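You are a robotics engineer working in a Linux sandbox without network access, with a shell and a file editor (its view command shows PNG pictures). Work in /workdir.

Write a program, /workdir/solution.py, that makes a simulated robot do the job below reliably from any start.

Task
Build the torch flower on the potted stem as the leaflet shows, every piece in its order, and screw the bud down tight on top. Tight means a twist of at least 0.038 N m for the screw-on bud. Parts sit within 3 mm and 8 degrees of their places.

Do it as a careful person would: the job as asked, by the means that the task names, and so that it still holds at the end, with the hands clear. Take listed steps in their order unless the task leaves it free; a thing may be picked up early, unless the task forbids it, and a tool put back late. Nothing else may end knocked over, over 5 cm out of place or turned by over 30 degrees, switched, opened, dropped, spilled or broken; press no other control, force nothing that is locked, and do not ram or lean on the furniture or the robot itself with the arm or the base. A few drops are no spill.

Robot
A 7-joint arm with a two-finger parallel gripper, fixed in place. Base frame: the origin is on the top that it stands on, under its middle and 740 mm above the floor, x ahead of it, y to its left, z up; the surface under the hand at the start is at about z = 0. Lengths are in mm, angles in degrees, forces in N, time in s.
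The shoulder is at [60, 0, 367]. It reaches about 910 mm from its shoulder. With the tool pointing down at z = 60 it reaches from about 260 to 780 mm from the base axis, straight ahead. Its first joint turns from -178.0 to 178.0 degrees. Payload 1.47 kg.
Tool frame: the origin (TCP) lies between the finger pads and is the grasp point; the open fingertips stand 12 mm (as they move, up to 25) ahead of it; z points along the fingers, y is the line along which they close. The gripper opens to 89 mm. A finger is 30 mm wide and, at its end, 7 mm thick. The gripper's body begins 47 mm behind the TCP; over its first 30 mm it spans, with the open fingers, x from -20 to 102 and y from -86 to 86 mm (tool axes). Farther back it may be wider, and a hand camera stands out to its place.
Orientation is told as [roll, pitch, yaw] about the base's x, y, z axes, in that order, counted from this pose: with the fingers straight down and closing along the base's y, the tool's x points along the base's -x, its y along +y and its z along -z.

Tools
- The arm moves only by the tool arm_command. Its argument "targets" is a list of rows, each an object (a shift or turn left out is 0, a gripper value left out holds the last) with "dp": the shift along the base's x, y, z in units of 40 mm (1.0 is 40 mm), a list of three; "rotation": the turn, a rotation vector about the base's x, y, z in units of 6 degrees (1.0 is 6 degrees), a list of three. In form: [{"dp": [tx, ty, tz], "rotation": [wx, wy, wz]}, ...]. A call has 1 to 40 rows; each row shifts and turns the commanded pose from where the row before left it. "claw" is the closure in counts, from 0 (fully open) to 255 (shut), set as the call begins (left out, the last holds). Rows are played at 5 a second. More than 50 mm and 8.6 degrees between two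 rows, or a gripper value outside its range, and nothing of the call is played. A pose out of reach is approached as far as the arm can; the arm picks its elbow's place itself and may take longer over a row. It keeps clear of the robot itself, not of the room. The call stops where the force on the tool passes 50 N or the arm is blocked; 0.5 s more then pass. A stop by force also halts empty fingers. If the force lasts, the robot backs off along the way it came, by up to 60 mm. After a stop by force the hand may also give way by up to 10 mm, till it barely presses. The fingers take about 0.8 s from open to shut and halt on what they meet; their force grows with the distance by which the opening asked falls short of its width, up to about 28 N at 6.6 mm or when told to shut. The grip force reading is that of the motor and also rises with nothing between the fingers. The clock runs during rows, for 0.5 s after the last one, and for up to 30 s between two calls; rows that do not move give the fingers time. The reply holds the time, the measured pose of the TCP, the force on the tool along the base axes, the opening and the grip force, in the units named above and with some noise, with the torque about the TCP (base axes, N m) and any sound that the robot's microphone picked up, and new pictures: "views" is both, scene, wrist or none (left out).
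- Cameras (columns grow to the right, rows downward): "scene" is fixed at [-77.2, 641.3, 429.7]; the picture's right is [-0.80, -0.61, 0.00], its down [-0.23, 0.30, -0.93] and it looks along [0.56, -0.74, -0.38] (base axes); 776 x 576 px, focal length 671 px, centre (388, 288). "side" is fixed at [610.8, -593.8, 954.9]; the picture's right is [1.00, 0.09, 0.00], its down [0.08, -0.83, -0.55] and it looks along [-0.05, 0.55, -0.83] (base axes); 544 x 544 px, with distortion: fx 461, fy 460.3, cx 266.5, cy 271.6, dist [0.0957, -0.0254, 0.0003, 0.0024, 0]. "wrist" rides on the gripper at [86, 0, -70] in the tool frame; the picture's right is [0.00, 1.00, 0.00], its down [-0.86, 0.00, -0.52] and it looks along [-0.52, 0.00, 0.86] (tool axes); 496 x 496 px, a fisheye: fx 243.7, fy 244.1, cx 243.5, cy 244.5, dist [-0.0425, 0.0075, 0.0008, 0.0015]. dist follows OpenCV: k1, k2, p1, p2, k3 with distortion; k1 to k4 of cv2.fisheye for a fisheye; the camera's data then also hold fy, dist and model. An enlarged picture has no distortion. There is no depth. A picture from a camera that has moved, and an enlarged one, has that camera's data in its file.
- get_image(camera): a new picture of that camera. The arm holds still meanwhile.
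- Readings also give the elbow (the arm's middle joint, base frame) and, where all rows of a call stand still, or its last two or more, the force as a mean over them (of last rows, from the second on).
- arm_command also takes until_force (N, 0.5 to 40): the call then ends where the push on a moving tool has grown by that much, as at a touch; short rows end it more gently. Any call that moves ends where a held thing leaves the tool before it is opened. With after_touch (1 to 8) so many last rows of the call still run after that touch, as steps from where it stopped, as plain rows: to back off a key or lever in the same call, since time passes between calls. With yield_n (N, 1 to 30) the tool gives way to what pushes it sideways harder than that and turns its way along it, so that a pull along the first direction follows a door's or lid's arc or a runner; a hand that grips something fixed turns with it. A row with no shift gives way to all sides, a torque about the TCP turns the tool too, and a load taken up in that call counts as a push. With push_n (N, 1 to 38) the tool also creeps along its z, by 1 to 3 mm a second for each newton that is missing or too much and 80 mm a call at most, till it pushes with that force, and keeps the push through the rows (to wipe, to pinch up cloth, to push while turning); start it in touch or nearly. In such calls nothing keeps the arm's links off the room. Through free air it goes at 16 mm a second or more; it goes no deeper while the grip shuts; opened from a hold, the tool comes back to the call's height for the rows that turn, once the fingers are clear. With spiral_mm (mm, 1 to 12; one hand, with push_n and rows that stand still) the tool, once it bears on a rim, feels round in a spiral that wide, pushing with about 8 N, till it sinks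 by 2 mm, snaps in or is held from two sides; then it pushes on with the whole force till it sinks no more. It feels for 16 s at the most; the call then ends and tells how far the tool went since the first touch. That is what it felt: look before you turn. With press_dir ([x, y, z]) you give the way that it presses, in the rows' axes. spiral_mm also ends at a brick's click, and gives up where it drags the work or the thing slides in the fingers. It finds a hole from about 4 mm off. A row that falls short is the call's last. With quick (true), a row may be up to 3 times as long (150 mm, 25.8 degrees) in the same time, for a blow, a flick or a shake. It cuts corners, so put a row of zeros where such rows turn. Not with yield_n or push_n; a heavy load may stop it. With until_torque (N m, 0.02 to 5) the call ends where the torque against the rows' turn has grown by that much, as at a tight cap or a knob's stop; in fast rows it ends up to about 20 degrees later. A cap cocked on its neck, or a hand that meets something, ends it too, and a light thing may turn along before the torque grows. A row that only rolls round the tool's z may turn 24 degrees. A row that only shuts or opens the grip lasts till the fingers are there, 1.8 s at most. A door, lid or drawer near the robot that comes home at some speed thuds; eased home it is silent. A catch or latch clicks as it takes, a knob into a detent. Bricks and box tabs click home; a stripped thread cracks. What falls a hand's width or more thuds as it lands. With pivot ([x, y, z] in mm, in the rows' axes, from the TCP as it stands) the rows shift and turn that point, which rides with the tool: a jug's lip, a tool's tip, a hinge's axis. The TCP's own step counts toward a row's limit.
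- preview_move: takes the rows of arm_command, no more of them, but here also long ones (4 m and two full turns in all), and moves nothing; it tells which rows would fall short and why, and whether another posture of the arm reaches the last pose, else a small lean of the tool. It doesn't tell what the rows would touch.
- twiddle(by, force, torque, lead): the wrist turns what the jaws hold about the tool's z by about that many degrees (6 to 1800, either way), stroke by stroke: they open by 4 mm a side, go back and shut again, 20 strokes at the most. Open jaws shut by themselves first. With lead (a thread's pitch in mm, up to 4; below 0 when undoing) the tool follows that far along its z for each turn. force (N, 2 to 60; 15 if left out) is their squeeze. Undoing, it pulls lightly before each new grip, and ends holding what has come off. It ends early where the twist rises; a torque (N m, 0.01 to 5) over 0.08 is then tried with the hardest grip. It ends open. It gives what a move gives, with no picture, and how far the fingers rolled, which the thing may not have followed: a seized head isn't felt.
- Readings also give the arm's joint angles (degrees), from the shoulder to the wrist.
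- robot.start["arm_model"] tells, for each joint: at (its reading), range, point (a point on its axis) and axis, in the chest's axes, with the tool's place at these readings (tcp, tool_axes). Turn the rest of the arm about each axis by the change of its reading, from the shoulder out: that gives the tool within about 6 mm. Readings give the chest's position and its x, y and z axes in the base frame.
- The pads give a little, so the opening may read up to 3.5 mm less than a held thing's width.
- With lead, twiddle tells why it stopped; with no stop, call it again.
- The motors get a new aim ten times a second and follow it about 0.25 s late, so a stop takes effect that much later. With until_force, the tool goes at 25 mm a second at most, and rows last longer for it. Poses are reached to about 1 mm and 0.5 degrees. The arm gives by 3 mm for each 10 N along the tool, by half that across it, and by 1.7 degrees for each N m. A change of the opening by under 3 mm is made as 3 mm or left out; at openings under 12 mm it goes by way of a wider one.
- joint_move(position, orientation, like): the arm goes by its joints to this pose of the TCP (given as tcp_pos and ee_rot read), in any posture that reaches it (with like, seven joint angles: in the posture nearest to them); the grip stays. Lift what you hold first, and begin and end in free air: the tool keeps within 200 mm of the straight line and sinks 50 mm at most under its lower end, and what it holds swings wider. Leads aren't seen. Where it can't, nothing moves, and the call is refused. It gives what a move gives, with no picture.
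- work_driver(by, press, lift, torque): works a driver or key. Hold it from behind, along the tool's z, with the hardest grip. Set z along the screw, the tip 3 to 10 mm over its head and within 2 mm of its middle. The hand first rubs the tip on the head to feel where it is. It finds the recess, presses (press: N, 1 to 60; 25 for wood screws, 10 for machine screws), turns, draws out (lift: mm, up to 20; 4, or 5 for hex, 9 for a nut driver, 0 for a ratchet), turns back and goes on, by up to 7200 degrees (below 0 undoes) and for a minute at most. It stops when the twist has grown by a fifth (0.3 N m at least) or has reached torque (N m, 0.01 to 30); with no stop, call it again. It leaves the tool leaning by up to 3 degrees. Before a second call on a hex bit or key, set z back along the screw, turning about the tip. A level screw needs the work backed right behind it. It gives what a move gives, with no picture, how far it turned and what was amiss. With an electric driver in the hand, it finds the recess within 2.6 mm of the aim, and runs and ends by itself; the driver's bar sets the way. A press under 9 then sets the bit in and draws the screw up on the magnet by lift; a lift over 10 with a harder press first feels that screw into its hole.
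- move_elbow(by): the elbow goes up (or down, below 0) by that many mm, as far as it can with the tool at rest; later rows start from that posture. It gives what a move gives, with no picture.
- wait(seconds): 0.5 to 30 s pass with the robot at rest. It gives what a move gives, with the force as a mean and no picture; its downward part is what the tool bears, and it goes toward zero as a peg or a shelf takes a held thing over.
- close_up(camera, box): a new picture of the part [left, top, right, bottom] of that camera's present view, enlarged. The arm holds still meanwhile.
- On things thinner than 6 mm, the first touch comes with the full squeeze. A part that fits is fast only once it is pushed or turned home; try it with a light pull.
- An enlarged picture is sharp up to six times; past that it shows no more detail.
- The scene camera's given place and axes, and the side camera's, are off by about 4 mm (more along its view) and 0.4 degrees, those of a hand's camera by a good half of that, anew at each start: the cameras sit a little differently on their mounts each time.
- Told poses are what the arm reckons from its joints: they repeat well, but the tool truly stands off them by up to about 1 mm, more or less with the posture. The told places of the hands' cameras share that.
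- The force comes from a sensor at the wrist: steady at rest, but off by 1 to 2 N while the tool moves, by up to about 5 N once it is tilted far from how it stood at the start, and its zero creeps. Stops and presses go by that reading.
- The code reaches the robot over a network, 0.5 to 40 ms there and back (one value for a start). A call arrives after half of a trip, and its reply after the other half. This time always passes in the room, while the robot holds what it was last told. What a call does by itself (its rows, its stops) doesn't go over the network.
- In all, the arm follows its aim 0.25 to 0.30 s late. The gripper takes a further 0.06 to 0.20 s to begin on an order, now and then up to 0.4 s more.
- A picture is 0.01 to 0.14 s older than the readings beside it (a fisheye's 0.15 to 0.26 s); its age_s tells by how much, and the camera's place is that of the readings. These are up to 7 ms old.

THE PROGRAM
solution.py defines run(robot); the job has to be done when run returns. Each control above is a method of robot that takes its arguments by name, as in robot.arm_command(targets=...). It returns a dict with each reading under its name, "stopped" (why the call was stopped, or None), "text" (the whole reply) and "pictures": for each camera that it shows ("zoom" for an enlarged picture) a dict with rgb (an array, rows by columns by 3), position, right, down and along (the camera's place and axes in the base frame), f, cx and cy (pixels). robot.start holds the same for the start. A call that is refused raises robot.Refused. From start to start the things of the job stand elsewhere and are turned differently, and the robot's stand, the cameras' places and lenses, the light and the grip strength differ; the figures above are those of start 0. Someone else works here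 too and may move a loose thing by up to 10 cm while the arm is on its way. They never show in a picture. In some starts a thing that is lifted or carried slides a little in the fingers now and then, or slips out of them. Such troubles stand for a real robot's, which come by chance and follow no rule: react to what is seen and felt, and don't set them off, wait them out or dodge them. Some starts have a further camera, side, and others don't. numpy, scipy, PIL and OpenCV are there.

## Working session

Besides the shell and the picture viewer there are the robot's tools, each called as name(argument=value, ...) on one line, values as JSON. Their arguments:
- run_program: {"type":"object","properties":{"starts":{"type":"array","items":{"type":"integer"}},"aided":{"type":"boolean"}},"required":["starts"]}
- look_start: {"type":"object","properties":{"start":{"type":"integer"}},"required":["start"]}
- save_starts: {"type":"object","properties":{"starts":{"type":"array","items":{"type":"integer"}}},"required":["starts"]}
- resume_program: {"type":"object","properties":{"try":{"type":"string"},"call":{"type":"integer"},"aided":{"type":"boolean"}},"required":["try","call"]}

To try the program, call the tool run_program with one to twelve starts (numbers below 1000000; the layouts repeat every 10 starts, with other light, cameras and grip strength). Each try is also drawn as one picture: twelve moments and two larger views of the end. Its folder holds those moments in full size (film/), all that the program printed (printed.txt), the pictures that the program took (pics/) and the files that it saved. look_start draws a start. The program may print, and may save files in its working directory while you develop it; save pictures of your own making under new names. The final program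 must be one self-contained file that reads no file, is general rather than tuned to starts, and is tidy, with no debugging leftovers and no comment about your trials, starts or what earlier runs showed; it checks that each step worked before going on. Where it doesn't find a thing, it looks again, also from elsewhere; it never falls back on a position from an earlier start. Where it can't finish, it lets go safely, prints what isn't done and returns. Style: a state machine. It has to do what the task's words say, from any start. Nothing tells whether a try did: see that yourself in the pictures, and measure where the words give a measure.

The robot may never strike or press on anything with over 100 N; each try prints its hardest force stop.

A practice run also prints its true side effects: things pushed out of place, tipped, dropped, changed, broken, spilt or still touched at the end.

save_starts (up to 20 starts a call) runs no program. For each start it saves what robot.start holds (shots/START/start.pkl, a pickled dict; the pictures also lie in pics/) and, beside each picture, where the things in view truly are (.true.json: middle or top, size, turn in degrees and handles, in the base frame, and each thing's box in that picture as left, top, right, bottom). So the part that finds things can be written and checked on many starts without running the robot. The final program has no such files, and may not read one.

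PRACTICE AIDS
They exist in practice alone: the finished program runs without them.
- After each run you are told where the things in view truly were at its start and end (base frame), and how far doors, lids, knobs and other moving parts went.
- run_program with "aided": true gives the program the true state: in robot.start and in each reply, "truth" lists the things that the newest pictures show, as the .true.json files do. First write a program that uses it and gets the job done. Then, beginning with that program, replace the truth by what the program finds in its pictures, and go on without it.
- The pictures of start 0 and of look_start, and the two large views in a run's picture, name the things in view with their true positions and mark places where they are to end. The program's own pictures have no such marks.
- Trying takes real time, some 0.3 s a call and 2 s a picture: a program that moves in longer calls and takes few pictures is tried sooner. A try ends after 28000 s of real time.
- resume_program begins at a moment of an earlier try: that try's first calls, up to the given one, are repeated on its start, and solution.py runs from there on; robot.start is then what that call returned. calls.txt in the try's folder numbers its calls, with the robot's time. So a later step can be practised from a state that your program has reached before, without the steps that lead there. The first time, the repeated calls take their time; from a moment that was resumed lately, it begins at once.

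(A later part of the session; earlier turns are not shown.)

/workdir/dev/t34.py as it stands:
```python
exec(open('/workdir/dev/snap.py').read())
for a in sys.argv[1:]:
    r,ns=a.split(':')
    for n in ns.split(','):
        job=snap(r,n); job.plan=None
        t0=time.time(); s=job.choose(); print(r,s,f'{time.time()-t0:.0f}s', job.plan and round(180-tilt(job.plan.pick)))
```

```bash
cd /workdir && cat src/e_plan.py
```

```text
# ---------------------------------------------------------------------------------------------
# Planning.  Each grasp is weighed at the part and at the stem together.
# ---------------------------------------------------------------------------------------------

LEANS = np.array([-60, -45, -36, -28, -15, 0, 10, 20, 30, 38, 46, 55, 62, 70, 80, 90, 105, 120])
HEADINGS = np.arange(0, 360, 10)
SIGHT_LINE = 44.0  # the lean at which the hand camera looks along a held part's bore
APPROACH = 45.0
CARRY_LEVEL = STEM_TOP + 25
BASE = np.array([60.0, 0, 0])
PLATE = np.array([(-137, -137, 65), (137, 217, 102)], float)
SHELF_DEPTH, SHELF_CLEAR = 240.0, 575.0  # a shelf hangs on the wall; the arm's axis keeps this low
COLUMNS = [(0, 0, 128, 102), (60, 0, 66, 420), (-90, 168, 36, 900)]


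class Room:
    """The heights of all that the hand has to keep off, on a grid over the table.

    The plate of the robot's stand floats above the table, so things may lie under its edge.
    A snug room leaves next to no margins: the fingertips may just touch.
    """

    CELL = Ground.CELL / 2

    def __init__(self, fixed, things=(), snug=False):
        heights = np.maximum(fixed, cv2.dilate(np.minimum(fixed, BOARD_TOP), disc(not snug)))
        for thing in things:
            np.maximum.at(heights, self.cells(thing.points), thing.points[:, 2])
        self.beneath = cv2.dilate(heights, disc(2 - snug)) - 1.5 * snug
        (x0, x1), (y0, y1) = self.cells(PLATE)
        np.maximum(heights[x0:x1 + 1, y0:y1 + 1], PLATE[1, 2], out=heights[x0:x1 + 1, y0:y1 + 1])
        self.near = cv2.dilate(heights, disc(2 - snug)) - 1.5 * snug
        self.wide = cv2.dilate(heights, np.ones((17, 17)))
        self.widest = np.maximum(cv2.dilate(heights, np.ones((47, 47))),
                                 cv2.dilate(fixed * (fixed >= WALL), np.ones((75, 75))))
        free = Ground.START + 10 * self.CELL * np.argwhere(fixed[::10, ::10] < WALL)
        ways = turn(UP, np.arange(-100, 101, 2))[:, :3, 0]
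        depths = np.percentile(free @ ways[:, :2].T, 99.5, axis=0)
        self.to_wall, self.wall = ways[depths.argmin()], depths.min()

    @classmethod
    def fixtures(cls, furniture, boards, things):
        """The grid for the furniture, the boards and the robot's own columns."""
        size = (2 * Ground.COUNT,) * 2
        steps = Ground.START + cls.CELL * np.arange(size[0])
        points = lattice(steps, steps, [0])
        heights = cv2.resize(furniture, size, interpolation=cv2.INTER_NEAREST).ravel()
        for middle, radius in [(0 * UP, 340)] + [(t.middle, t.kind.radius + 30) for t in things]:
            heights[(heights > 100) & (norm((points - middle)[:, :2]) < radius)] = 0
        for where, halves in boards:
            inside = (np.abs(carry(inverse(where), points)[:, :2]) < halves - 3).all(1)
            heights[inside] = np.maximum(heights[inside], BOARD_TOP)
        for x, y, radius, height in COLUMNS:
            heights[norm(points - (x, y, 0)) < radius] = height
        return heights.reshape(size).astype(np.float32)

    @classmethod
    def cells(cls, points):
        cells = ((points[..., :2] - Ground.START) / cls.CELL + 0.5).astype(np.int32)
        cells = np.clip(cells, 0, 2 * Ground.COUNT - 1)
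        return cells[..., 0], cells[..., 1]

    def gap(self, points, heights):
        """How high the lowest of each set of points is above what lies under it."""
        return (points[..., 2] - heights[self.cells(points)]).min(-1)

    def hand_gap(self, tools, skin):
        gaps = []
        for some in np.array_split(tools, 1 + len(tools) // 400):
            points = carry(some, skin)
            cells, z = self.cells(points), points[..., 2]
            gaps.append((z - np.where(z < PLATE[0, 2], self.beneath[cells], self.near[cells])).min(1))
        return np.concatenate(gaps)

    def headroom(self, links):
        before_shelf = np.maximum(self.wall - SHELF_DEPTH - links @ self.to_wall, 0)
        return (SHELF_CLEAR + before_shelf - links[..., 2]).min(-1)

    def clears_arm(self, arm, joints):
        links = arm.links(joints)
        return (self.gap(links, self.widest) > 50) & (self.headroom(links) > -6)


def stem_room(held, width):
    """How much stem may stand above the base of a held part before it meets the hand."""
    steps = np.arange(0, 210, 3.0)
    blocked = box_gap(carry(held, steps[:, None] * UP), BODY_BOXES) < 6.5
    blocked |= box_gap(carry(held, steps[:, None] * UP), finger_boxes(width)) < 4
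    return np.where(blocked.any(-1), steps[blocked.argmax(-1)], steps[-1])


class Jaws:
    """The hand as it closes on a thing of some width."""

    def __init__(self, width):
        self.width, self.opening = width, width + (9 if width < 20 else 12)
        self.skin = hand_skin(self.opening, width)


def hand_front(boxes):
    """How far the hand reaches ahead of the TCP, for each millimetre across the tool."""
    front = np.full((301, 301), -999.0)
    for (x0, y0, _), (x1, y1, z) in boxes:
        patch = front[math.floor(x0) + 149:math.ceil(x1) + 152, math.ceil(y0) + 150:math.floor(y1) + 151]
        np.maximum(patch, z, out=patch)
    return front


class Grasps(Jaws):
    """All the ways to take one grip on a part: poses of the tool in the part's frame.

    For each: its lean, the length along which the pads bear, how nearly the hand brushes
    the rest of the part (0 to 1), and how much stem may stand above the part.
    """

    def __init__(self, kind, half, low, high, headings):
        super().__init__(2 * half)
        middle, tip = (low + high) / 2 * UP, tip_reach(self.width)
        stiff = kind.points[kind.points[:, 1] > (-7.5 if kind is BOW else -np.inf)]
        root = 7 * unit(stiff * (1, 1, 0)) + 2.5 * UP
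        solid = np.concatenate([root + share * (stiff - root) for share in (0.4, 0.7, 1)])
        solid = solid[np.unique(np.round(solid / 1.7), axis=0, return_index=True)[1]]
        fronts = (hand_front(hand_boxes(self.opening, self.width + 1 + 2 * kind.soft)),
                  hand_front(hand_boxes(self.opening) + [[-2.5], [2.5]]))

        found = []
        for lean, across in itertools.product(LEANS, (-19, -15, -11, -6, 0, 6, 11, 15, 19)):
            axes = tool_axes(headings, lean)
            local = carry(inverse(axes), solid - middle) + (across, 0, 0)
            x, y = np.moveaxis(np.round(local[..., :2]).astype(int) + 150, -1, 0)
            deepest, roomy = ((front[x, y] - local[..., 2]).max(1) + 0.3 for front in fronts)
            for along in tip - np.array([-6, -3, -0.5, 1.5, 3.5, 6, 9, 14]):
                for k in np.flatnonzero(deepest < along + 2.5):
                    depth = max(along, deepest[k])
                    found.append((axes[k], (across, 0, depth), lean, min(max(roomy[k] - depth, 0) / 6, 1)))
        axes, spots, leans, brushes = (np.array(column) for column in zip(*found))
        poses = pose(middle) @ axes @ pose(-spots)

        heights = np.linspace(low, high, 40)
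        x, _, z = np.moveaxis(carry(inverse(poses), heights[:, None] * UP), -1, 0)
        inside = np.minimum(np.minimum(15 - abs(x), tip - z), (11 - abs(x) + tip - z) / 1.4)
        contact = np.mean(np.clip(inside / 1.5, 0, 1), -1) * (high - low)
        keep = contact > 1.5
        self.poses, self.leans, self.contact, self.brushes = (a[keep] for a in (poses, leans, contact, brushes))
        self.stem_room = np.concatenate([stem_room(inverse(some), self.width)
                                         for some in np.array_split(self.poses, 20)])


@functools.cache
def grasps_of(kind):
    return [Grasps(kind, *grip) for grip in kind.grips]


def azimuth(point):
    return math.degrees(math.atan2(point[1] - BASE[1], point[0] - BASE[0]))


def outward(tools):
    return unit((tools[..., :3, 3] - BASE) * (1, 1, 0))


def backed_off(tools):
    return tools @ pose((0, 0, -APPROACH))


def aloft(tools, points, level=CARRY_LEVEL):
    """The tools raised till their points pass over the stem, and drawn away from the arm's base."""
    rise = np.maximum(level - carry(tools, points)[..., 2].min(-1), 0)
    cramped = np.maximum(290 - norm(tools[..., :2, 3] - BASE[:2]), 0)
    return raised(shifted(tools, cramped[..., None] * outward(tools)), rise)


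def way_out(points):
    """The shortest level shift that takes points from under the plate of the robot's stand."""
    low, high = PLATE[0] - (4, 4, 99), PLATE[1] + 4
    covered = points[((points > low) & (points < high)).all(1)]
    if not len(covered):
        return 0 * UP
    return min([*np.diag(low - covered.max(0))[:2], *np.diag(high - covered.min(0))[:2]], key=norm)


def postures_over(arm, tools, highs, room):
    """Postures high over the tools from which the arm can go down and in, and the worst strain."""
    over, strain = arm.postures(highs)
    joints, descent = over, backed_off(tools) - highs
    for step in [highs + share * descent for share in (0.33, 0.67, 1)] + [tools]:
        higher = joints
        joints, reached = arm.solve(step, higher, 14)
        fine = reached & (np.abs(joints - higher).max(-1) < 0.9) & room.clears_arm(arm, joints)
        strain = np.where(fine, np.maximum(strain, arm.strain(joints)), np.inf)
    return over, np.where(room.clears_arm(arm, over), strain, np.inf)


def likeness(picks, tried):
    """A cost for poses that are like some which have not worked."""
    return sum(8 * np.exp(-(angle_between(picks, failed) / 35) ** 2) * (distance(picks, failed) < 50)
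               for failed in tried)


@dataclasses.dataclass
class Plan:
    """A grasp: the tool's poses at the part and where it goes, and the arm's postures over them."""
    cost: float
    thing: Thing
    jaws: Jaws
    pick: np.ndarray
    over_pick: np.ndarray
    home: np.ndarray
    over_home: np.ndarray
    to_stem: bool = True


def approaches(arm, room, picks, skin):
    """Postures over each pick, and the strain of coming in from there (infinite: no way)."""
    hovers = backed_off(picks)
    highs = aloft(hovers, skin)
    joints, strain = postures_over(arm, picks, highs, room)
    for share in (0, 0.25, 0.5, 0.75):
        strain[room.gap(carry(hovers + share * (highs - hovers), skin), room.near) < 2] = np.inf
    return joints, strain


def roomy_place(room, thing):
    """A place on the table, not far from a part, with room all round it."""
    steps = np.arange(-300, 301, 10)
    shifts = lattice(steps, steps, [0])
    places = thing.middle * (1, 1, 0) + shifts
    merit = -0.1 * norm(shifts) - 999 * (abs(norm(places - BASE) - 460) > 150)
    for height, wanted in ((0, thing.kind.extent + 55), (60, 190)):
        free = cv2.distanceTransform(np.uint8(room.near <= height), cv2.DIST_L2, 5) * Room.CELL
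        merit += np.minimum(free[room.cells(places)], wanted)
    return places[merit.argmax()]


def pinch_spots(thing):
    """Where level jaws bear evenly on a part, across its middle or an end: (cost, back, place, width)."""
    for back in np.arange(0, 360, 5):
        frame = placed(tool_axes(back, 0), thing.middle)
        local = carry(inverse(frame), thing.points)
        for x in (0, local[:, 0].min())[:1 + (thing.kind.extent > 40)]:
            band = local[abs(local[:, 0] - x) < 15]
            low, high = band[:, 1].min(), band[:, 1].max()
            one, other = (band[abs(band[:, 1] - end) < 1] for end in (low, high))
            skew = norm(one[:, None, ::2] - other[:, ::2]).min()
            if 12 < high - low < WIDEST - 13 and skew < 4:
                place = carry(frame, (one.mean(0) + other.mean(0))[None] / 2)[0]
                yield skew + abs(x) / 10, back, place, high - low


def pinches(room, thing, leans):
    """Ways to pinch a part however it lies: (cost, jaws, lean, the tool's pose)."""
    on_pad = lattice((0, -5, 5, -9, 9, -11.5, 11.5, -13, 13), [0], (14, 9, 5, 3, 1.5))
    depths = np.minimum(15 - abs(on_pad[:, 0]), on_pad[:, 2])
    for cost, back, place, width in pinch_spots(thing):
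        jaws = Jaws(width)
        boxes = hand_boxes(jaws.opening, width + 2)
        for lean in leans:
            tools = placed(tool_axes(back, lean), place) @ pose(on_pad - (0, 0, tip_reach(width)))
            free = np.flatnonzero(room.hand_gap(tools, jaws.skin) > 0.6)
            for i in free[np.argsort(-depths[free])]:
                if box_gap(carry(inverse(tools[i]), thing.points[::4]), boxes).min() > 0:
                    yield cost + 15 / depths[i] + abs(lean) / 40, jaws, lean, tools[i]
                    break


def plan_aside(arm, room, thing, tried, right_it):
    """The best pinch that takes a part to a roomy place, and may right it if it is upside down."""
    upside_down = right_it and tilt(thing.pose) > 115 and not thing.kind.two_way
    leans = (60, 52, 44) if upside_down else (0, 12, 25, 40, 55, -12, -25, -40)
    options = [(cost + likeness(pick, tried), jaws, lean, pick)
               for cost, jaws, lean, pick in pinches(room, thing, leans)]
    place, best, yaws = roomy_place(room, thing), None, np.arange(-135, 181, 45)
    for cost, jaws, lean, pick in sorted(options, key=lambda option: option[0]):
        if best and cost + 2 > best.cost:
            break
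        rolled = turn(pick[:3, 1], -(lean + 55) * upside_down) @ pose(-thing.middle)
        lowest = min(carry(rolled, thing.points)[:, 2].min(), carry(rolled @ pick, jaws.skin)[:, 2].min() - 1)
        homes = pose(place - lowest * UP) @ turn(UP, yaws) @ rolled @ pick
        joints, strain = approaches(arm, room, np.concatenate([pick[None], homes]), jaws.skin)
        costs = cost + strain[0] + strain[1:] + abs(yaws) / 90 + upside_down * tilt(rolled @ thing.pose) / 8
        i = costs.argmin()
        if costs[i] < (best.cost if best else np.inf):
            best = Plan(costs[i], thing, jaws, pick, joints[0], homes[i], joints[1 + i], False)
    return best


class Planner:
    """Finds the best way to bring a part to any of its seats on the stem.

    room holds all but the part itself; stack_room also leaves out the stem.
    tried are poses of the tool that have not worked.
    """

    def __init__(self, arm, seats, room, stack_room, tried, on_stem):
        self.arm, self.seats, self.room, self.stack_room = arm, seats, room, stack_room
        self.tried, self.on_stem = tried, on_stem
        self.level, self.fall_cost = seats[0, 2, 3], 0.04 if len(seats) > 9 else 0.12
        tools = placed(tool_axes(HEADINGS[:, None], LEANS), seats[0, :3, 3] + 22 * UP)
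        self.joints, self.strain = postures_over(
            arm, tools, raised(tools, CARRY_LEVEL - self.level), stack_room)

    def best(self, thing):
        starts = thing.pose @ flips(thing.kind)[:1 if self.on_stem else 2]
        best = None
        for start, grasps in itertools.product(starts, grasps_of(thing.kind)):
            costs, homes, over_homes = self.weigh(thing.kind, start, grasps)
            order = np.argsort(costs)[:np.isfinite(costs).sum()]
            for batch in np.array_split(order, 1 + len(order) // 1000):
                if not len(batch) or (best and costs[batch[0]] + 0.5 > best.cost):
                    break
                for i, more, joints in self.feasible(Thing(thing.kind, start), grasps, batch, homes):
                    if not best or costs[i] + more < best.cost:
                        best = Plan(costs[i] + more, Thing(thing.kind, start), grasps,
                                    start @ grasps.poses[i], joints, homes[i], over_homes[i])
        return best

    def drops(self, grasps):
        return np.maximum(0, STEM_TOP - self.level - grasps.stem_room)

    def weigh(self, kind, start, grasps):
        """Each grasp's cost before obstacles, with its best pose and posture at the stem."""
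        sideways = grasps.poses[:, :3, 1] @ np.swapaxes(self.seats[:, :3, :3], 1, 2)
        backs = np.round(np.degrees(np.arctan2(-sideways[..., 0], sideways[..., 1])) / 10)
        backs, leans = backs.astype(int) % 36, np.searchsorted(LEANS, grasps.leans)
        seat = self.strain[backs, leans].argmin(0)
        cells = backs[seat, np.arange(len(seat))], leans
        picks, drops = start @ grasps.poses, self.drops(grasps)
        costs = (self.strain[cells] + 22 / grasps.contact + self.fall_cost * drops + (drops > 3)
                 + ((180 - tilt(picks)) / 50) ** 2 + (picks[:, 2, 1] / 0.26) ** 2
                 + (9 if kind.soft else 3) * np.sin(np.radians(grasps.leans - SIGHT_LINE)) ** 2
                 + (grasps.leans / 90) ** 2 + 2 * grasps.brushes + (grasps.leans < -10) * (6 if kind is BUD else 1))
        costs[(tilt(picks) < 100) | (drops > (0 if self.on_stem else STEM_TOP - self.level - 3))] = np.inf
        return costs + likeness(picks, self.tried), self.seats[seat] @ grasps.poses, self.joints[cells]

    def feasible(self, thing, grasps, batch, homes):
        """Those of a batch that the room and the arm allow, with their added cost and posture."""
        picks = thing.pose @ grasps.poses[batch]
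        gaps = self.room.hand_gap(picks, grasps.skin)
        free = np.flatnonzero(gaps > 0.6)
        ways = np.round(picks[free, :3, 1:3].reshape(-1, 6) * 8)
        alike = np.unique(np.c_[ways, gaps[free] > 1.8], axis=0, return_index=True)[1]
        batch, picks, gaps = batch[free[alike]], picks[free[alike]], gaps[free[alike]]
        if not len(batch):
            return []
        joints, costs = approaches(self.arm, self.room, picks, grasps.skin)
        short = 0.6 - self.stack_room.hand_gap(
            raised(homes[batch], self.drops(grasps)[batch]), grasps.skin)
        costs[short > (0 if self.on_stem else 60)] = np.inf
        costs += 1.2 / gaps + self.fall_cost * np.maximum(short, 0)
        return [option for option in zip(batch, costs, joints) if option[1] < np.inf]
```

```bash
cd /workdir && cat src/f_robot.py; cat dev/dbg.py; cat runs/036_start91/log.txt | cut -c1-220
```

```text
# ---------------------------------------------------------------------------------------------
# Moving and looking.
# ---------------------------------------------------------------------------------------------

class Slipped(Exception):
    """What the hand held is no longer in it."""


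class Blocked(Exception):
    """The tool did not get to where it was sent."""


class Hand:
    """The robot's controls, in terms of poses of the tool."""

    def __init__(self, robot):
        self.robot, self.reading, self.arm = robot, robot.start, Arm(robot.start)
        self.lens, self.bias, self.held_width = Lens(), np.zeros(3), None
        self.fisheye = self.view(robot.start["pictures"]["wrist"])
        self.aim, self.level, self.came_from = self.tool, CARRY_LEVEL, self.joints

    @property
    def tool(self):
        axes = Rotation.from_euler("xyz", self.reading["ee_rot"], degrees=True).as_matrix()
        return pose(self.reading["tcp_pos"] + self.bias, axes @ FINGERS_DOWN)

    @property
    def joints(self):
        return np.radians(self.reading["joint angles"])

    @property
    def opening(self):
        return self.reading["grip_width"]

    @property
    def twist(self):
        return self.reading["torque"][2]

    @property
    def wrist(self):
        return self.reading["joint angles"][6]

    @property
    def back(self):
        """The heading of the hand's back, while its fingers point down."""
        return back_of(self.tool)

    def command(self, control, course, **arguments):
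        """Runs a control that should lead along a course of poses; tells whether it did."""
        reply = getattr(self.robot, control)(**arguments)
        self.came_from = self.joints
        self.reading = {**self.reading, **reply}
        tool = self.tool
        if reply["stopped"]:
            course = np.concatenate([between(p, q, np.linspace(0, 1, 30))
                                     for p, q in zip([self.aim, *course], course)])
            course = [course[(distance(course, tool) + angle_between(course, tool)).argmin()]]
        near = distance(course[-1], tool) < 6 and angle_between(course[-1], tool) < 3
        self.aim = course[-1] if near else tool
        if self.held_width and (self.opening < 0.5 * self.held_width or "left" in str(reply["stopped"])):
            self.held_width, self.aim = None, tool
            raise Slipped
        return near and not reply["stopped"]

    def follow(self, legs, rest=0, **arguments):
        """Goes straight through legs of (pose, mm per row); tells whether it got to the end."""
        rows, aims = [], [self.aim]
        for target, step in legs:
            shift = target[:3, 3] - aims[-1][:3, 3]
            spin = np.degrees(rotation_vector(target[:3, :3] @ aims[-1][:3, :3].T))
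            count = max(1, math.ceil(max(norm(shift) / step, norm(spin) / 7)))
            rows += [{"dp": (shift / count / 40).tolist(), "rotation": (spin / count / 6).tolist()}] * count
            aims += list(between(aims[-1], target, np.arange(1, count + 1) / count))
        rows, aims = rows + [{}] * rest, aims[1:] + aims[-1:] * rest
        return all(self.command("arm_command", aims[i:i + 40], targets=rows[i:i + 40], **arguments)
                   for i in range(0, len(rows), 40))

    def move(self, *targets, step=35, rest=0):
        if not self.follow([(target, step) for target in targets], rest):
            raise Blocked

    def feel(self, legs, force=4.0):
        """Follows legs till something pushes back; tells whether something did."""
        return not self.follow(legs, until_force=force)

    def retreat(self):
        """Goes back a part of the way that the last move came."""
        course = self.arm.forward(np.linspace(self.joints, self.came_from, 9)[1:4])[0]
        self.follow([(tool, 15) for tool in course])

    def pause(self):
        self.command("wait", [self.aim], seconds=0.5)

    def steady_twist(self):
        twists = [self.twist]
        for _ in range(3):
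            self.pause()
            twists.append(self.twist)
        return np.mean(twists)

    def open(self, opening):
        self.held_width = None
        claw = round(float(np.clip(255 * (1 - opening / WIDEST), 0, 255)))
        self.command("arm_command", [self.aim], targets=[{}], claw=claw)

    def let_go(self, opening):
        self.open(opening)
        self.follow([(backed_off(self.aim), 12)])

    def grip(self, width, gently=False):
        """Closes the fingers; tells whether they hold something about that wide."""
        asked = width - 6.5 if gently else 0
        self.open(asked)
        if max(width - 8, asked + 1.2) < self.opening < width + 3:
            self.held_width = self.opening
        return self.held_width is not None

    def roll(self, degrees, step, torque=None):
        """Turns about the tool's z, following the thread if it holds; tells whether it got round."""
        count = math.ceil(abs(degrees) / step)
        turns = degrees * np.arange(1, count + 1) / count
        lead = THREAD_PITCH / 360 * bool(self.held_width)
        row = {"dp": [0, 0, -lead * turns[0] / 40], "rotation": [0, 0, -turns[0] / 6]}
        return self.command("arm_command", raised(self.aim @ turn(UP, turns), -lead * turns),
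                            targets=[row] * count, **({"until_torque": torque} if torque else {}))

    def overhead(self, tool, like, points, room):
        """A pose and posture with these points over the plant, as far as reach and shelf allow."""
        high = aloft(tool, points, self.level)
        highs = shifted(high, np.outer((0, -15, -30, -50, -75), outward(high)))
        joints, reached = self.arm.solve(highs, like)
        i = (reached * np.minimum(joints[:, 3], LEAST_BEND)).argmax()
        high = raised(highs[i], min(room.headroom(self.arm.links(joints[i])), 0))
        return high, *self.arm.solve(high, joints[i])

    def rise(self, room, points=None):
        """Lifts the hand, or these points of it and of what it holds, over the plant."""
        points = hand_skin(self.opening) if points is None else points
        high = self.overhead(self.aim, self.joints, points, room)[0]
        if distance(high, self.aim) > 3:
            self.move(high)

    def travel(self, target, like, room, load=np.zeros((0, 3))):
        """Goes up, across over the plant and down to a pose, with the arm's posture near like."""
        points = np.concatenate([hand_skin(self.opening)[::2], load])
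        self.rise(room, points)
        high, last, reached = self.overhead(target, like, points, room)
        if not reached:
            raise Blocked
        for joints in self.stages(self.joints, last, points, room, 3):
            self.swing(joints)
        self.move(high, target, rest=1)

    def stages(self, first, last, points, room, depth):
        """Postures on the way from first to last, so close that the tool keeps to a free course."""
        path = np.linspace(first, last, 15)
        tools = self.arm.forward(path)[0]
        places = tools[:, :3, 3]
        plain = (norm(places - np.linspace(places[0], places[-1], 15)).max() < 120
                 and places[:, 2].min() > places[[0, -1], 2].min() - 15
                 and places[:, 2].max() < places[[0, -1], 2].max() + 25
                 and room.gap(carry(tools[2:-2], points), room.wide).min() > 8
                 and room.clears_arm(self.arm, path[2:-2]).all())
        if plain or not depth:
            return [last]
        radius = np.clip(norm((places[[0, -1]] - BASE)[:, :2]).mean(), 390, 470)
        halfway = BASE + radius * outward(tools[7]) + places[[0, -1], 2].mean() * UP
        joints = self.arm.bent_to(path[7], halfway)
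        high = self.overhead(self.arm.forward(joints)[0], joints, points, room)[0]
        joints = self.arm.bent_to(joints, high[:3, 3])
        return (self.stages(first, joints, points, room, depth - 1)
                + self.stages(joints, last, points, room, depth - 1))

    def swing(self, joints):
        """Goes to a posture by the joints, or else along the course that these would take."""
        target = self.arm.forward(joints)[0]
        axes = target[:3, :3] @ FINGERS_DOWN
        yaw = math.degrees(math.atan2(axes[1, 0], axes[0, 0]))
        rest = turn(UP, -yaw)[:3, :3] @ axes
        orientation = np.degrees(np.arctan2(-rest[[1, 2], [2, 0]], rest[[1, 0], [1, 0]])).tolist() + [yaw]
        try:
            there = self.command("joint_move", [target], position=(target[:3, 3] - self.bias).tolist(),
                                 orientation=orientation, like=np.degrees(joints).tolist())
        except self.robot.Refused:
            count = 2 + int(np.abs(joints - self.joints).max() / 0.1)
            course = self.arm.forward(np.linspace(self.joints, joints, count)[1:])[0]
            there = self.follow([(tool, 45) for tool in course])
        if not there:
            raise Blocked

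    def view(self, picture):
        seat = pose(picture["position"], squared_up([picture[k] for k in ("right", "down", "along")]))
        tool = seat @ inverse(CAMERA)
        self.bias = tool[:3, 3] - self.reading["tcp_pos"]
        return View(picture, tool, self.opening, self.lens)

    def look(self):
        reply = self.robot.get_image(camera="wrist")
        self.reading = {**self.reading, **reply}
        return self.view(reply["pictures"]["wrist"])

    def look_at(self, point, radius):
        """An enlarged picture of the ball of that radius about a point."""
        wide = self.fisheye
        wide.tool = self.tool
        half = np.clip(1.1 * wide.focal[0] * math.asin(min(radius / norm(point - wide.eye), 0.9)), 21, 150)
        middle = np.clip(wide.project(point), half + 1, wide.size - half - 1)
        corner = np.round(middle - half).astype(int)
        reply = self.robot.close_up(camera="wrist", box=[*corner.tolist(), *(corner + int(2 * half)).tolist()])
        self.reading = {**self.reading, **reply}
        return self.view(reply["pictures"]["zoom"])


# ======================= development logging =======================
import resource, pickle, time, traceback, io, zlib, base64
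np.set_printoptions(precision=1, suppress=True, linewidth=200)
LOG = open('log.txt', 'w'); FITS = []; VIEWS = []; TRUTH = {}; J = [None]
def say(*a):
    print(*a, file=LOG, flush=True)
def f1(x): return np.round(np.asarray(x, float), 1).tolist()
class Spy:
    def __init__(s, robot): s.r = robot; s.start = robot.start; s.Refused = robot.Refused; s.n = 0
    def __getattr__(s, name):
        def call(**k):
            short = {a: (len(b) if a == 'targets' else f1(b) if isinstance(b, list) else b) for a, b in k.items() if a not in ('orientation', 'camera', 'box')}
            try: r = getattr(s.r, name)(**k)
            except s.Refused as e:
                say('   !REFUSED', name, short, e); raise
            s.n += 1
            if r.get('truth'): TRUTH['now'] = r['truth']
            if name not in ('get_image', 'close_up'):
                extra = [l for l in r['text'].split('\n') if l and not l.startswith(('time', 'tcp_pos', 'ee_rot', 'force', 'torque', 'grip_w', 'grasp_f', 'joint a', 'elbow', 'chest', 'joints allow', 'mean force', 'force stops so', 'stops so'))]
                say(f"   c{s.n} {r['time']:.0f}s {name[:5]}", short, r['tcp_pos'], 'F', r['force'], 'T', r['torque'][2], 'w', r['grip_width'], np.round(r['joint angles']).astype(int).tolist(), *(['!', r['stopped']] if r['stopped'] else []), *extra)
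            return r
        return call
_command = Hand.command
def command(self, control, course, **k):
    r = _command(self, control, course, **k)
    if J[0] and J[0].state_name == 'thread':
        j = J[0]; say('     off', f1(self.tool[:3, 3] - self.aim[:3, 3]), f'{angle_between(self.tool, self.aim):.1f}deg base', f1((self.tool @ j.held)[:3, 3] - j.pot[:3, 3]), 'aimbase', f1((self.aim @ j.held)[:2, 3] - j.pot[:2, 3]), f'tilt {tilt(self.tool @ j.held):.1f}')
    return r
Hand.command = command
_view = Hand.view
def view(self, picture):
    v = _view(self, picture); v.id = len(VIEWS); v.truth = TRUTH.get('now')
    VIEWS.append(dict(pic={**picture, 'rgb': cv2.imencode('.png', picture['rgb'])[1]}, tool=v.tool, opening=v.opening, truth=v.truth, state=J[0] and J[0].state_name))
    return v
Hand.view = view
def true_err(t, truth):
    c = [u for u in truth or [] if u['name'] == t.kind.name or (t.kind.name in ('stem', 'pot') and 'pot' in u['name'])]
    if not c: return ''
    u = min(c, key=lambda u: norm(u['centre'] - t.middle)); e = t.middle - u['centre']
    if t.kind.name in ('stem', 'pot'): return f"err{f1(e[:2])}"
    ti = tilt(t.pose); y = heading(t.pose)
    return f"err{f1(e)} tilt {ti:.1f}/{u['tilt']} " + (f"yawerr {wrap(y - u['yaw'], 360 / t.kind.folds):.1f}" if t.kind.folds and ti < 20 else '')
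_fit = Fit.__init__
def fit(self, kind, guess, views, reach, spread=(15, 15, 15, 10, 10, 10), others=(), frame=np.eye(4)):
    _fit(self, kind, guess, views, reach, spread, others, frame)
    st = J[0].state_name
    FITS.append(dict(state=st, n=len(J[0].stack), kind=kind.name, guess=guess, pose=self.pose, views=[v.id for v in views], match=self.match, reach=reach, spread=spread, frame=frame, others=[(o.kind.name, o.pose) for o in others]))
    if st not in ('survey', 'search') or kind.name in ('pot', 'stem'):
        say(f'  fit#{len(FITS) - 1} {kind.name} {self.match:.2f} moved {f1(self.middle - Thing(kind, guess).middle)} {angle_between(guess, self.pose):.1f}deg', true_err(self, views[-1].truth if views else None))
Fit.__init__ = fit
_find = find_part
def find_part(kind, views, others, around=None, enough=0.6):
    t0 = time.time(); f = _find(kind, views, others, around, enough)
    truth = sum([v.truth or [] for v in views], [])
    say('  found', kind.name, *((f'{f.match:.2f}', f1(f.middle), true_err(f, truth)) if f else ('NONE',)), f'{time.time() - t0:.1f}s')
    return f
SEQ = []; SNAPS = []
ALLKINDS = {k.name: k for k in [*(k for k, _ in LEAFLET), POT, STEM]}
def freeze(job):
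    class P(pickle.Pickler):
        def persistent_id(s, o):
            if isinstance(o, Kind): return ('kind', o.name)
            if isinstance(o, Spy): return ('robot',)
            if isinstance(o, State): return ('state', o.name)
            if isinstance(o, Grasps): return next(('grasps', k.name, i) for k in (job.plan.thing.kind,) for i, g in enumerate(grasps_of(k)) if g is o)
        def reducer_override(s, o):
            if isinstance(o, type) and o.__module__ == Job.__module__: return (eval, (f'__import__("builtins").CLS["{o.__name__}"]',))
            return NotImplemented
    h = job.hand; keep = h.reading, h.fisheye.rgb, h.fisheye.maps
    h.reading = {k: v for k, v in h.reading.items() if k not in ('pictures', 'truth')}; h.fisheye.rgb = None; h.fisheye.maps = {}
    b = io.BytesIO(); P(b).dump(job); h.reading, h.fisheye.rgb, h.fisheye.maps = keep
    return zlib.compress(b.getvalue(), 1)
def thaw(data, robot):
    import builtins; builtins.CLS = globals()
    class U(pickle.Unpickler):
        def persistent_load(s, p): return robot if p[0] == 'robot' else ALLKINDS[p[1]] if p[0] == 'kind' else State[p[1]] if p[0] == 'state' else grasps_of(ALLKINDS[p[1]])[min(p[2], len(ALLKINDS[p[1]].grips) - 1)]
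    return U(io.BytesIO(zlib.decompress(data))).load()
def wrap_state(name):
    inner = getattr(Job, name)
    def outer(self):
        if len(self.stack) >= globals().get('STOP_AT', 99): return State.END
        self.state_name = name; say(f'{name.upper()} {len(self.stack)} {self.kind.name if len(self.stack) < 14 else ""} real {time.time() - T0:.0f}s'); SEQ.append((len(self.stack), name))
        if name in ('choose', 'adjust', 'screw', 'search', 'thread', 'carry', 'survey'): SNAPS.append((self.hand.robot.n, name, len(self.stack), freeze(self)))
        try: r = inner(self)
        except Exception as e:
            say('  !EXC', repr(e)); SEQ.append((len(self.stack), type(e).__name__.upper())); raise
        if name == 'choose' and self.plan and not self.plan.to_stem: say('  ASIDE', self.plan.cost, self.plan.jaws.width, f1(self.plan.pick[:3, 3]), f1(self.plan.home[:3, 3]))
        elif name in ('choose', 'adjust') and self.plan and r is not State.SEARCH and self.plan.to_stem:
            p = self.plan; i = np.argmin(np.abs(p.jaws.poses - inverse(p.thing.pose) @ p.pick).sum((1, 2)))
            say(f'  plan cost {p.cost:.1f} lean {p.jaws.leans[i]} wtilt {180 - tilt(p.pick):.0f} contact {p.jaws.contact[i]:.1f} drop {max(0, STEM_TOP - self.level - p.jaws.stem_room[i]):.0f} brush {p.jaws.brushes[i]:.1f} width {p.jaws.width} pick {f1(p.pick[:3, 3])}')
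        if name in ('stroke', 'tighten', 'regrip'):
            T = {u['name']: u for u in TRUTH.get('now', [])}; b, p = T.get('screw-on bud'), T.get('weighted stem pot')
            say(f'  turned {self.turned:.0f} zero {self.unloaded:.3f} z {self.on_stem.pose[2, 3]:.1f}', *(['pot', f1(p['centre'][:2]), p['yaw'], 'rel', (b['yaw'] - p['yaw']) % 360] if b and p and name == 'regrip' else []))
        if name == 'survey': say('  lens', f1(self.hand.lens.seat[:3, 3]), self.hand.lens.cast.round(2).tolist(), 'pot', self.pot is not None and f1(self.pot[:2, 3]))
        return r
    setattr(Job, name, outer)
for s in State:
    if s.name != 'END': wrap_state(s.name.lower())
Job.state_name = 'start'
def run(robot):
    global T0
    T0 = time.time(); first = State.SURVEY
    if 'RESUME' in globals():
        spy = Spy(robot); spy.n = RESUME[0]; job = J[0] = thaw(base64.b64decode(RESUME[2]), spy); first = State[RESUME[1].upper()]
        for k, v in globals().get('DEFAULTS', {}).items(): job.__dict__.setdefault(k, v)
    else: job = J[0] = Job(Spy(robot))
    try:
        first = globals().get('prepare', lambda job: None)(job) or first
        job.run(first)
    except Exception:
        traceback.print_exc(); say(traceback.format_exc())
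    usual = ['choose', 'reach', 'pick', 'carry', 'thread', 'release', 'inspect']
    print('; '.join(f"{n}:" + ' '.join(q) for n in range(15) for q in [[s for k, s in SEQ if k == n]] if q and q != usual))
    say('RSS', resource.getrusage(0).ru_maxrss // 1024, 'cpu', round(time.process_time()), 'real', round(time.time() - T0))
    say('STACK', [(t.kind.name, round(float(wrap(heading(t.pose) - job.facing - y, 360 / t.kind.folds)), 1)) for t, (_, y) in zip(job.stack, LEAFLET) if t.kind.folds])
    pickle.dump(SNAPS, open('snaps.pkl', 'wb'))
    pickle.dump(dict(views=VIEWS, fits=FITS, seat=job.hand.lens.seat, cast=job.hand.lens.cast, pot=job.pot, facing=job.facing, fixed=cv2.imencode('.png', job.fixed.astype(np.uint16))[1],
                     loose=[(t.kind.name, t.pose) for t in job.loose], stack=[(t.kind.name, t.pose) for t in job.stack], arm={k: robot.start.get(k) for k in ('arm_model', 'chest position')}), open('log.pkl', 'wb'))
THREAD 0 moss disc real 3s
   c140 127s arm_c {'targets': 1} [448.3, -64.8, 288.8] F [-1.0, 0.0, 0.0] T -0.01 w 53.1 [-10, 18, 1, 101, 0, 97, 0]
     off [-0.3, -0.2, -0.2] 0.2deg base [-0.4, -0.2, 262.4] aimbase [-0.0, 0.0] tilt 0.2
   c141 128s arm_c {'targets': 2} [447.6, -64.3, 268.7] F [-0.7, -0.4, 0.1] T -0.04 w 53.1 [-10, 19, 1, 103, 0, 94, 0]
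     off [-1.0, 0.3, 0.3] 0.2deg base [-1.1, 0.3, 242.3] aimbase [-0.0, 0.0] tilt 0.2
   c142 130s arm_c {'targets': 14, 'until_force': 3.5} [448.5, -65.0, 263.3] F [-0.4, -0.3, 0.4] T -0.03 w 53.1 [-10, 20, 1, 103, 0, 94, 0] ! stopped in row 5: the force on the tool changed by as much as was asked; the c
     off [-0.1, -0.4, -0.0] 0.2deg base [-0.2, -0.4, 236.9] aimbase [-0.0, 0.0] tilt 0.2
   c143 131s arm_c {'targets': 2} [448.2, -64.9, 268.0] F [-0.7, -0.1, -0.1] T -0.02 w 53.1 [-10, 19, 1, 103, 0, 94, 0]
     off [-0.4, -0.3, -0.4] 0.2deg base [-0.5, -0.3, 241.6] aimbase [-0.0, 0.0] tilt 0.2
  fit#0 moss disc 0.99 moved [-0.6, 0.2, 0.0] 0.7deg err[-0.5, 0.6, 0.2] tilt 0.3/0 
   c145 132s arm_c {'targets': 2} [451.0, -64.9, 268.1] F [-1.0, -0.2, -0.1] T -0.03 w 53.1 [-10, 20, 1, 102, 0, 94, 0]
     off [-0.4, -0.1, -0.2] 0.2deg base [1.4, -0.1, 241.8] aimbase [1.8, 0.0] tilt 0.3
   c146 135s arm_c {'targets': 14, 'until_force': 3.5} [451.1, -65.1, 252.2] F [-1.0, 0.0, 0.7] T -0.02 w 53.1 [-10, 21, 1, 103, 0, 92, 0] ! stopped in row 13: the force on the tool changed by as much as was asked; the c
     off [-0.3, -0.3, -0.0] 0.2deg base [1.5, -0.3, 225.9] aimbase [1.8, 0.0] tilt 0.3
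   c147 136s arm_c {'targets': 1} [451.1, -65.1, 254.2] F [-0.9, 0.0, 0.1] T -0.02 w 53.1 [-10, 20, 1, 103, 0, 92, 0]
     off [-0.3, -0.3, -0.5] 0.2deg base [1.5, -0.3, 227.9] aimbase [1.8, 0.0] tilt 0.3
   c148 137s arm_c {'targets': 1} [450.6, -64.0, 255.2] F [-0.8, -0.3, -0.1] T -0.03 w 53.1 [-10, 20, 1, 103, 0, 93, 0]
     off [-0.5, 0.2, 0.5] 0.2deg base [1.0, 0.8, 228.9] aimbase [1.5, 0.6] tilt 0.3
   c149 138s arm_c {'targets': 6, 'until_force': 3.5} [450.7, -64.3, 246.4] F [-0.8, -0.2, -0.1] T -0.02 w 53.1 [-10, 21, 1, 104, 0, 91, 0]
     off [-0.4, -0.1, 0.1] 0.2deg base [1.1, 0.5, 220.1] aimbase [1.5, 0.6] tilt 0.3
   c150 144s arm_c {'targets': 26, 'until_force': 5} [450.7, -64.6, 140.7] F [-0.8, -0.4, 0.3] T -0.04 w 53.1 [-10, 31, 0, 108, 0, 77, 0]
     off [-0.4, -0.4, 0.4] 0.2deg base [1.1, 0.2, 114.4] aimbase [1.5, 0.6] tilt 0.3
RELEASE 0 moss disc real 11s
   c151 145s arm_c {'targets': 1, 'claw': 66} [450.7, -64.6, 140.6] F [-0.8, -0.3, 0.4] T -0.04 w 66.0 [-10, 31, 0, 108, 0, 77, 0]
   c152 146s arm_c {'targets': 4} [476.6, -69.4, 177.3] F [-0.9, -0.2, 0.2] T -0.02 w 66.0 [-10, 31, 0, 100, 0, 85, 0]
INSPECT 0 moss disc real 12s
   c153 148s arm_c {'targets': 4} [476.4, -69.0, 287.1] F [-1.0, -0.3, -0.1] T -0.04 w 66.0 [-10, 23, 0, 93, 0, 99, 0]
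   c154 149s arm_c {'targets': 1, 'claw': 0} [476.6, -68.8, 287.3] F [-0.7, -0.3, 0.1] T -0.03 w 88.8 [-10, 24, 0, 93, 0, 100, 0]
   c155 151s joint {'position': [411.0, -113.9, 290.1], 'like': [-19.0, -27.6, 0.0, 154.2, 4.0, 38.7, -12.4]} [410.8, -114.0, 290.3] F [-0.7, -0.3, -0.2] T 0.01 w 88.8 [-19, -28, 0, 154, 3, 39, -12]
   c156 153s arm_c {'targets': 3} [411.0, -113.9, 290.3] F [-0.6, -0.3, -0.3] T 0.02 w 88.8 [-19, -27, 0, 154, 3, 39, -12]
   c158 154s arm_c {'targets': 5} [428.7, -5.6, 290.1] F [-0.7, -0.2, -0.3] T 0.01 w 88.8 [-13, -28, 13, 154, 6, 39, 5]
  fit#1 moss disc 0.96 moved [0.3, 0.1, -1.7] 0.9deg err[-0.8, 0.9, -2.2] tilt 0.2/0 
RSS 200 cpu 5 real 15
STACK []
```

```bash
cd /workdir && cat dev/probes.py; cat dev/zerr.py; cat dev/res.py; cat dev/mk.sh; cat t34.py; cat t41.py; ls dev
```

```text
import sys,re,glob,numpy as np,collections
C=collections.defaultdict(list)
for f in sorted(sum([glob.glob(f'/workdir/runs/{a}*/log.txt') for a in sys.argv[1:]],[])):
    st='';P=[]
    for l in list(open(f))+['END 0']:
        if l[0].isupper():
            if st=='THREAD' and P:
                C[n].append(len(P)); P=np.array(P)
                if len(P)>2 or (n==13 and len(P)>1): print(f.split('/')[-2][4:],n,l.split()[0],' '.join('(%.1f %.1f|%.1f)'%tuple(p) for p in P-P[-1]*[1,1,0]-[0,0,np.max(P[:,2])]))
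            st=l.split()[0]; P=[]
            if st=='THREAD': n=int(l.split()[1])
        if st=='THREAD' and re.search(r"'until_force': (3.5|6.0)",l): P.append(eval(re.search(r'\} (\[.*?\])',l).group(1)))
print({k:round(float(np.mean(v)),1) for k,v in C.items()}, len(C[13]))
import sys,re,glob,collections,numpy as np
E=collections.defaultdict(lambda:collections.defaultdict(list))
for f in sorted(sum([glob.glob(f'/workdir/runs/{a}*/log.txt') for a in sys.argv[1:]],[])):
    st=''
    for l in open(f):
        if l[0].isupper(): st=l.split()[0]
        m=re.match(r'  found (.*?) (\d\.\d\d) \[.*?\] err(\[.*?\])',l)
        if m: E[m.group(1)]['found'].append(eval(m.group(3))[2])
        m=re.match(r'  fit#\d+ (.*?) (\d\.\d\d) moved (\[.*?\]) \S+ err(\[.*?\])',l)
        if m and st=='REACH' and float(m.group(2))>.5: k=m.group(1); E[k]['reach'].append(eval(m.group(4))[2]); E[k]['moved'].append(eval(m.group(3))[2])
        m=re.search(r'pick (\[.*?\])',l)
        if m: pz=eval(m.group(1))[2]
        if st=='PICK' and "'until_force': 4.0" in l: E[k]['stop'].append(' ! ' in l); E[k]['short'].append(eval(re.search(r'\} (\[.*?\])',l).group(1))[2]-pz)
for k in E: print(k.ljust(17),*(f'{s} {np.mean(v):.1f}±{np.std(v):.1f}' for s,v in E[k].items() if v),len(E[k]['reach']))
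# usage: res.py run state nstack [occurrence] [stop_at] [extra files...]  -> builds solution.py that resumes there
import sys,glob,pickle,base64,os
d=sorted(glob.glob(f'/workdir/runs/{sys.argv[1]}*'))[-1]
S=[s for s in pickle.load(open(d+'/snaps.pkl','rb')) if s[1]==sys.argv[2] and s[2]==int(sys.argv[3])]
s=S[int(sys.argv[4]) if len(sys.argv)>4 else 0]
open('/workdir/dev/_res.py','w').write(f"RESUME = ({s[0]}, {s[1]!r}, {base64.b64encode(s[3])!r})\nSTOP_AT = {sys.argv[5] if len(sys.argv)>5 else 99}\n")
os.system('bash /workdir/dev/mk.sh /workdir/dev/dbg.py /workdir/dev/_res.py '+' '.join(sys.argv[6:]))
print('try',os.path.basename(d),'call',s[0],len(S),'occurrences',len(s[3]))
#!/bin/bash
cat /workdir/src/[a-z]_*.py "$@" > /workdir/solution.py
_res.py
armpix.py
base.py
bias.py
chk.py
core0.py
dbg.py
e1.py
e2.py
e3.py
e4.py
e5.py
e6.py
e7.py
ed.py
fit.pkl
fit.py
lg.py
lg.sh
lib.py
mk.sh
moved.py
probes.py
res.py
scan.py
scene20.pkl
scene21.pkl
scene22.pkl
scene23.pkl
scene24.pkl
scene25.pkl
scene26.pkl
scene27.pkl
scene28.pkl
scene29.pkl
scr.py
shapes0.py
sheet.py
snap.py
stat.py
t0.py
t1.py
t10.py
t11.py
t12.py
t13.py
t14.py
t2.py
t20.py
t21.py
t22.py
t23.py
t24.py
t3.py
t30.py
t31.py
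t32.py
t33.py
t34.py
t35.py
t36.py
t37.py
t38.py
t39.py
t4.py
t40.py
t41.py
t42.py
t43.py
t44.py
t45.py
t46.py
t5.py
t50.py
t6.py
t7.py
t8.py
t9.py
tw.py
x1.py
x_def.py
x_e.py
x_s2.py
x_screw.py
yaws.py
zerr.pycat: t34.py: No such file or directory
cat: t41.py: No such file or directory
```

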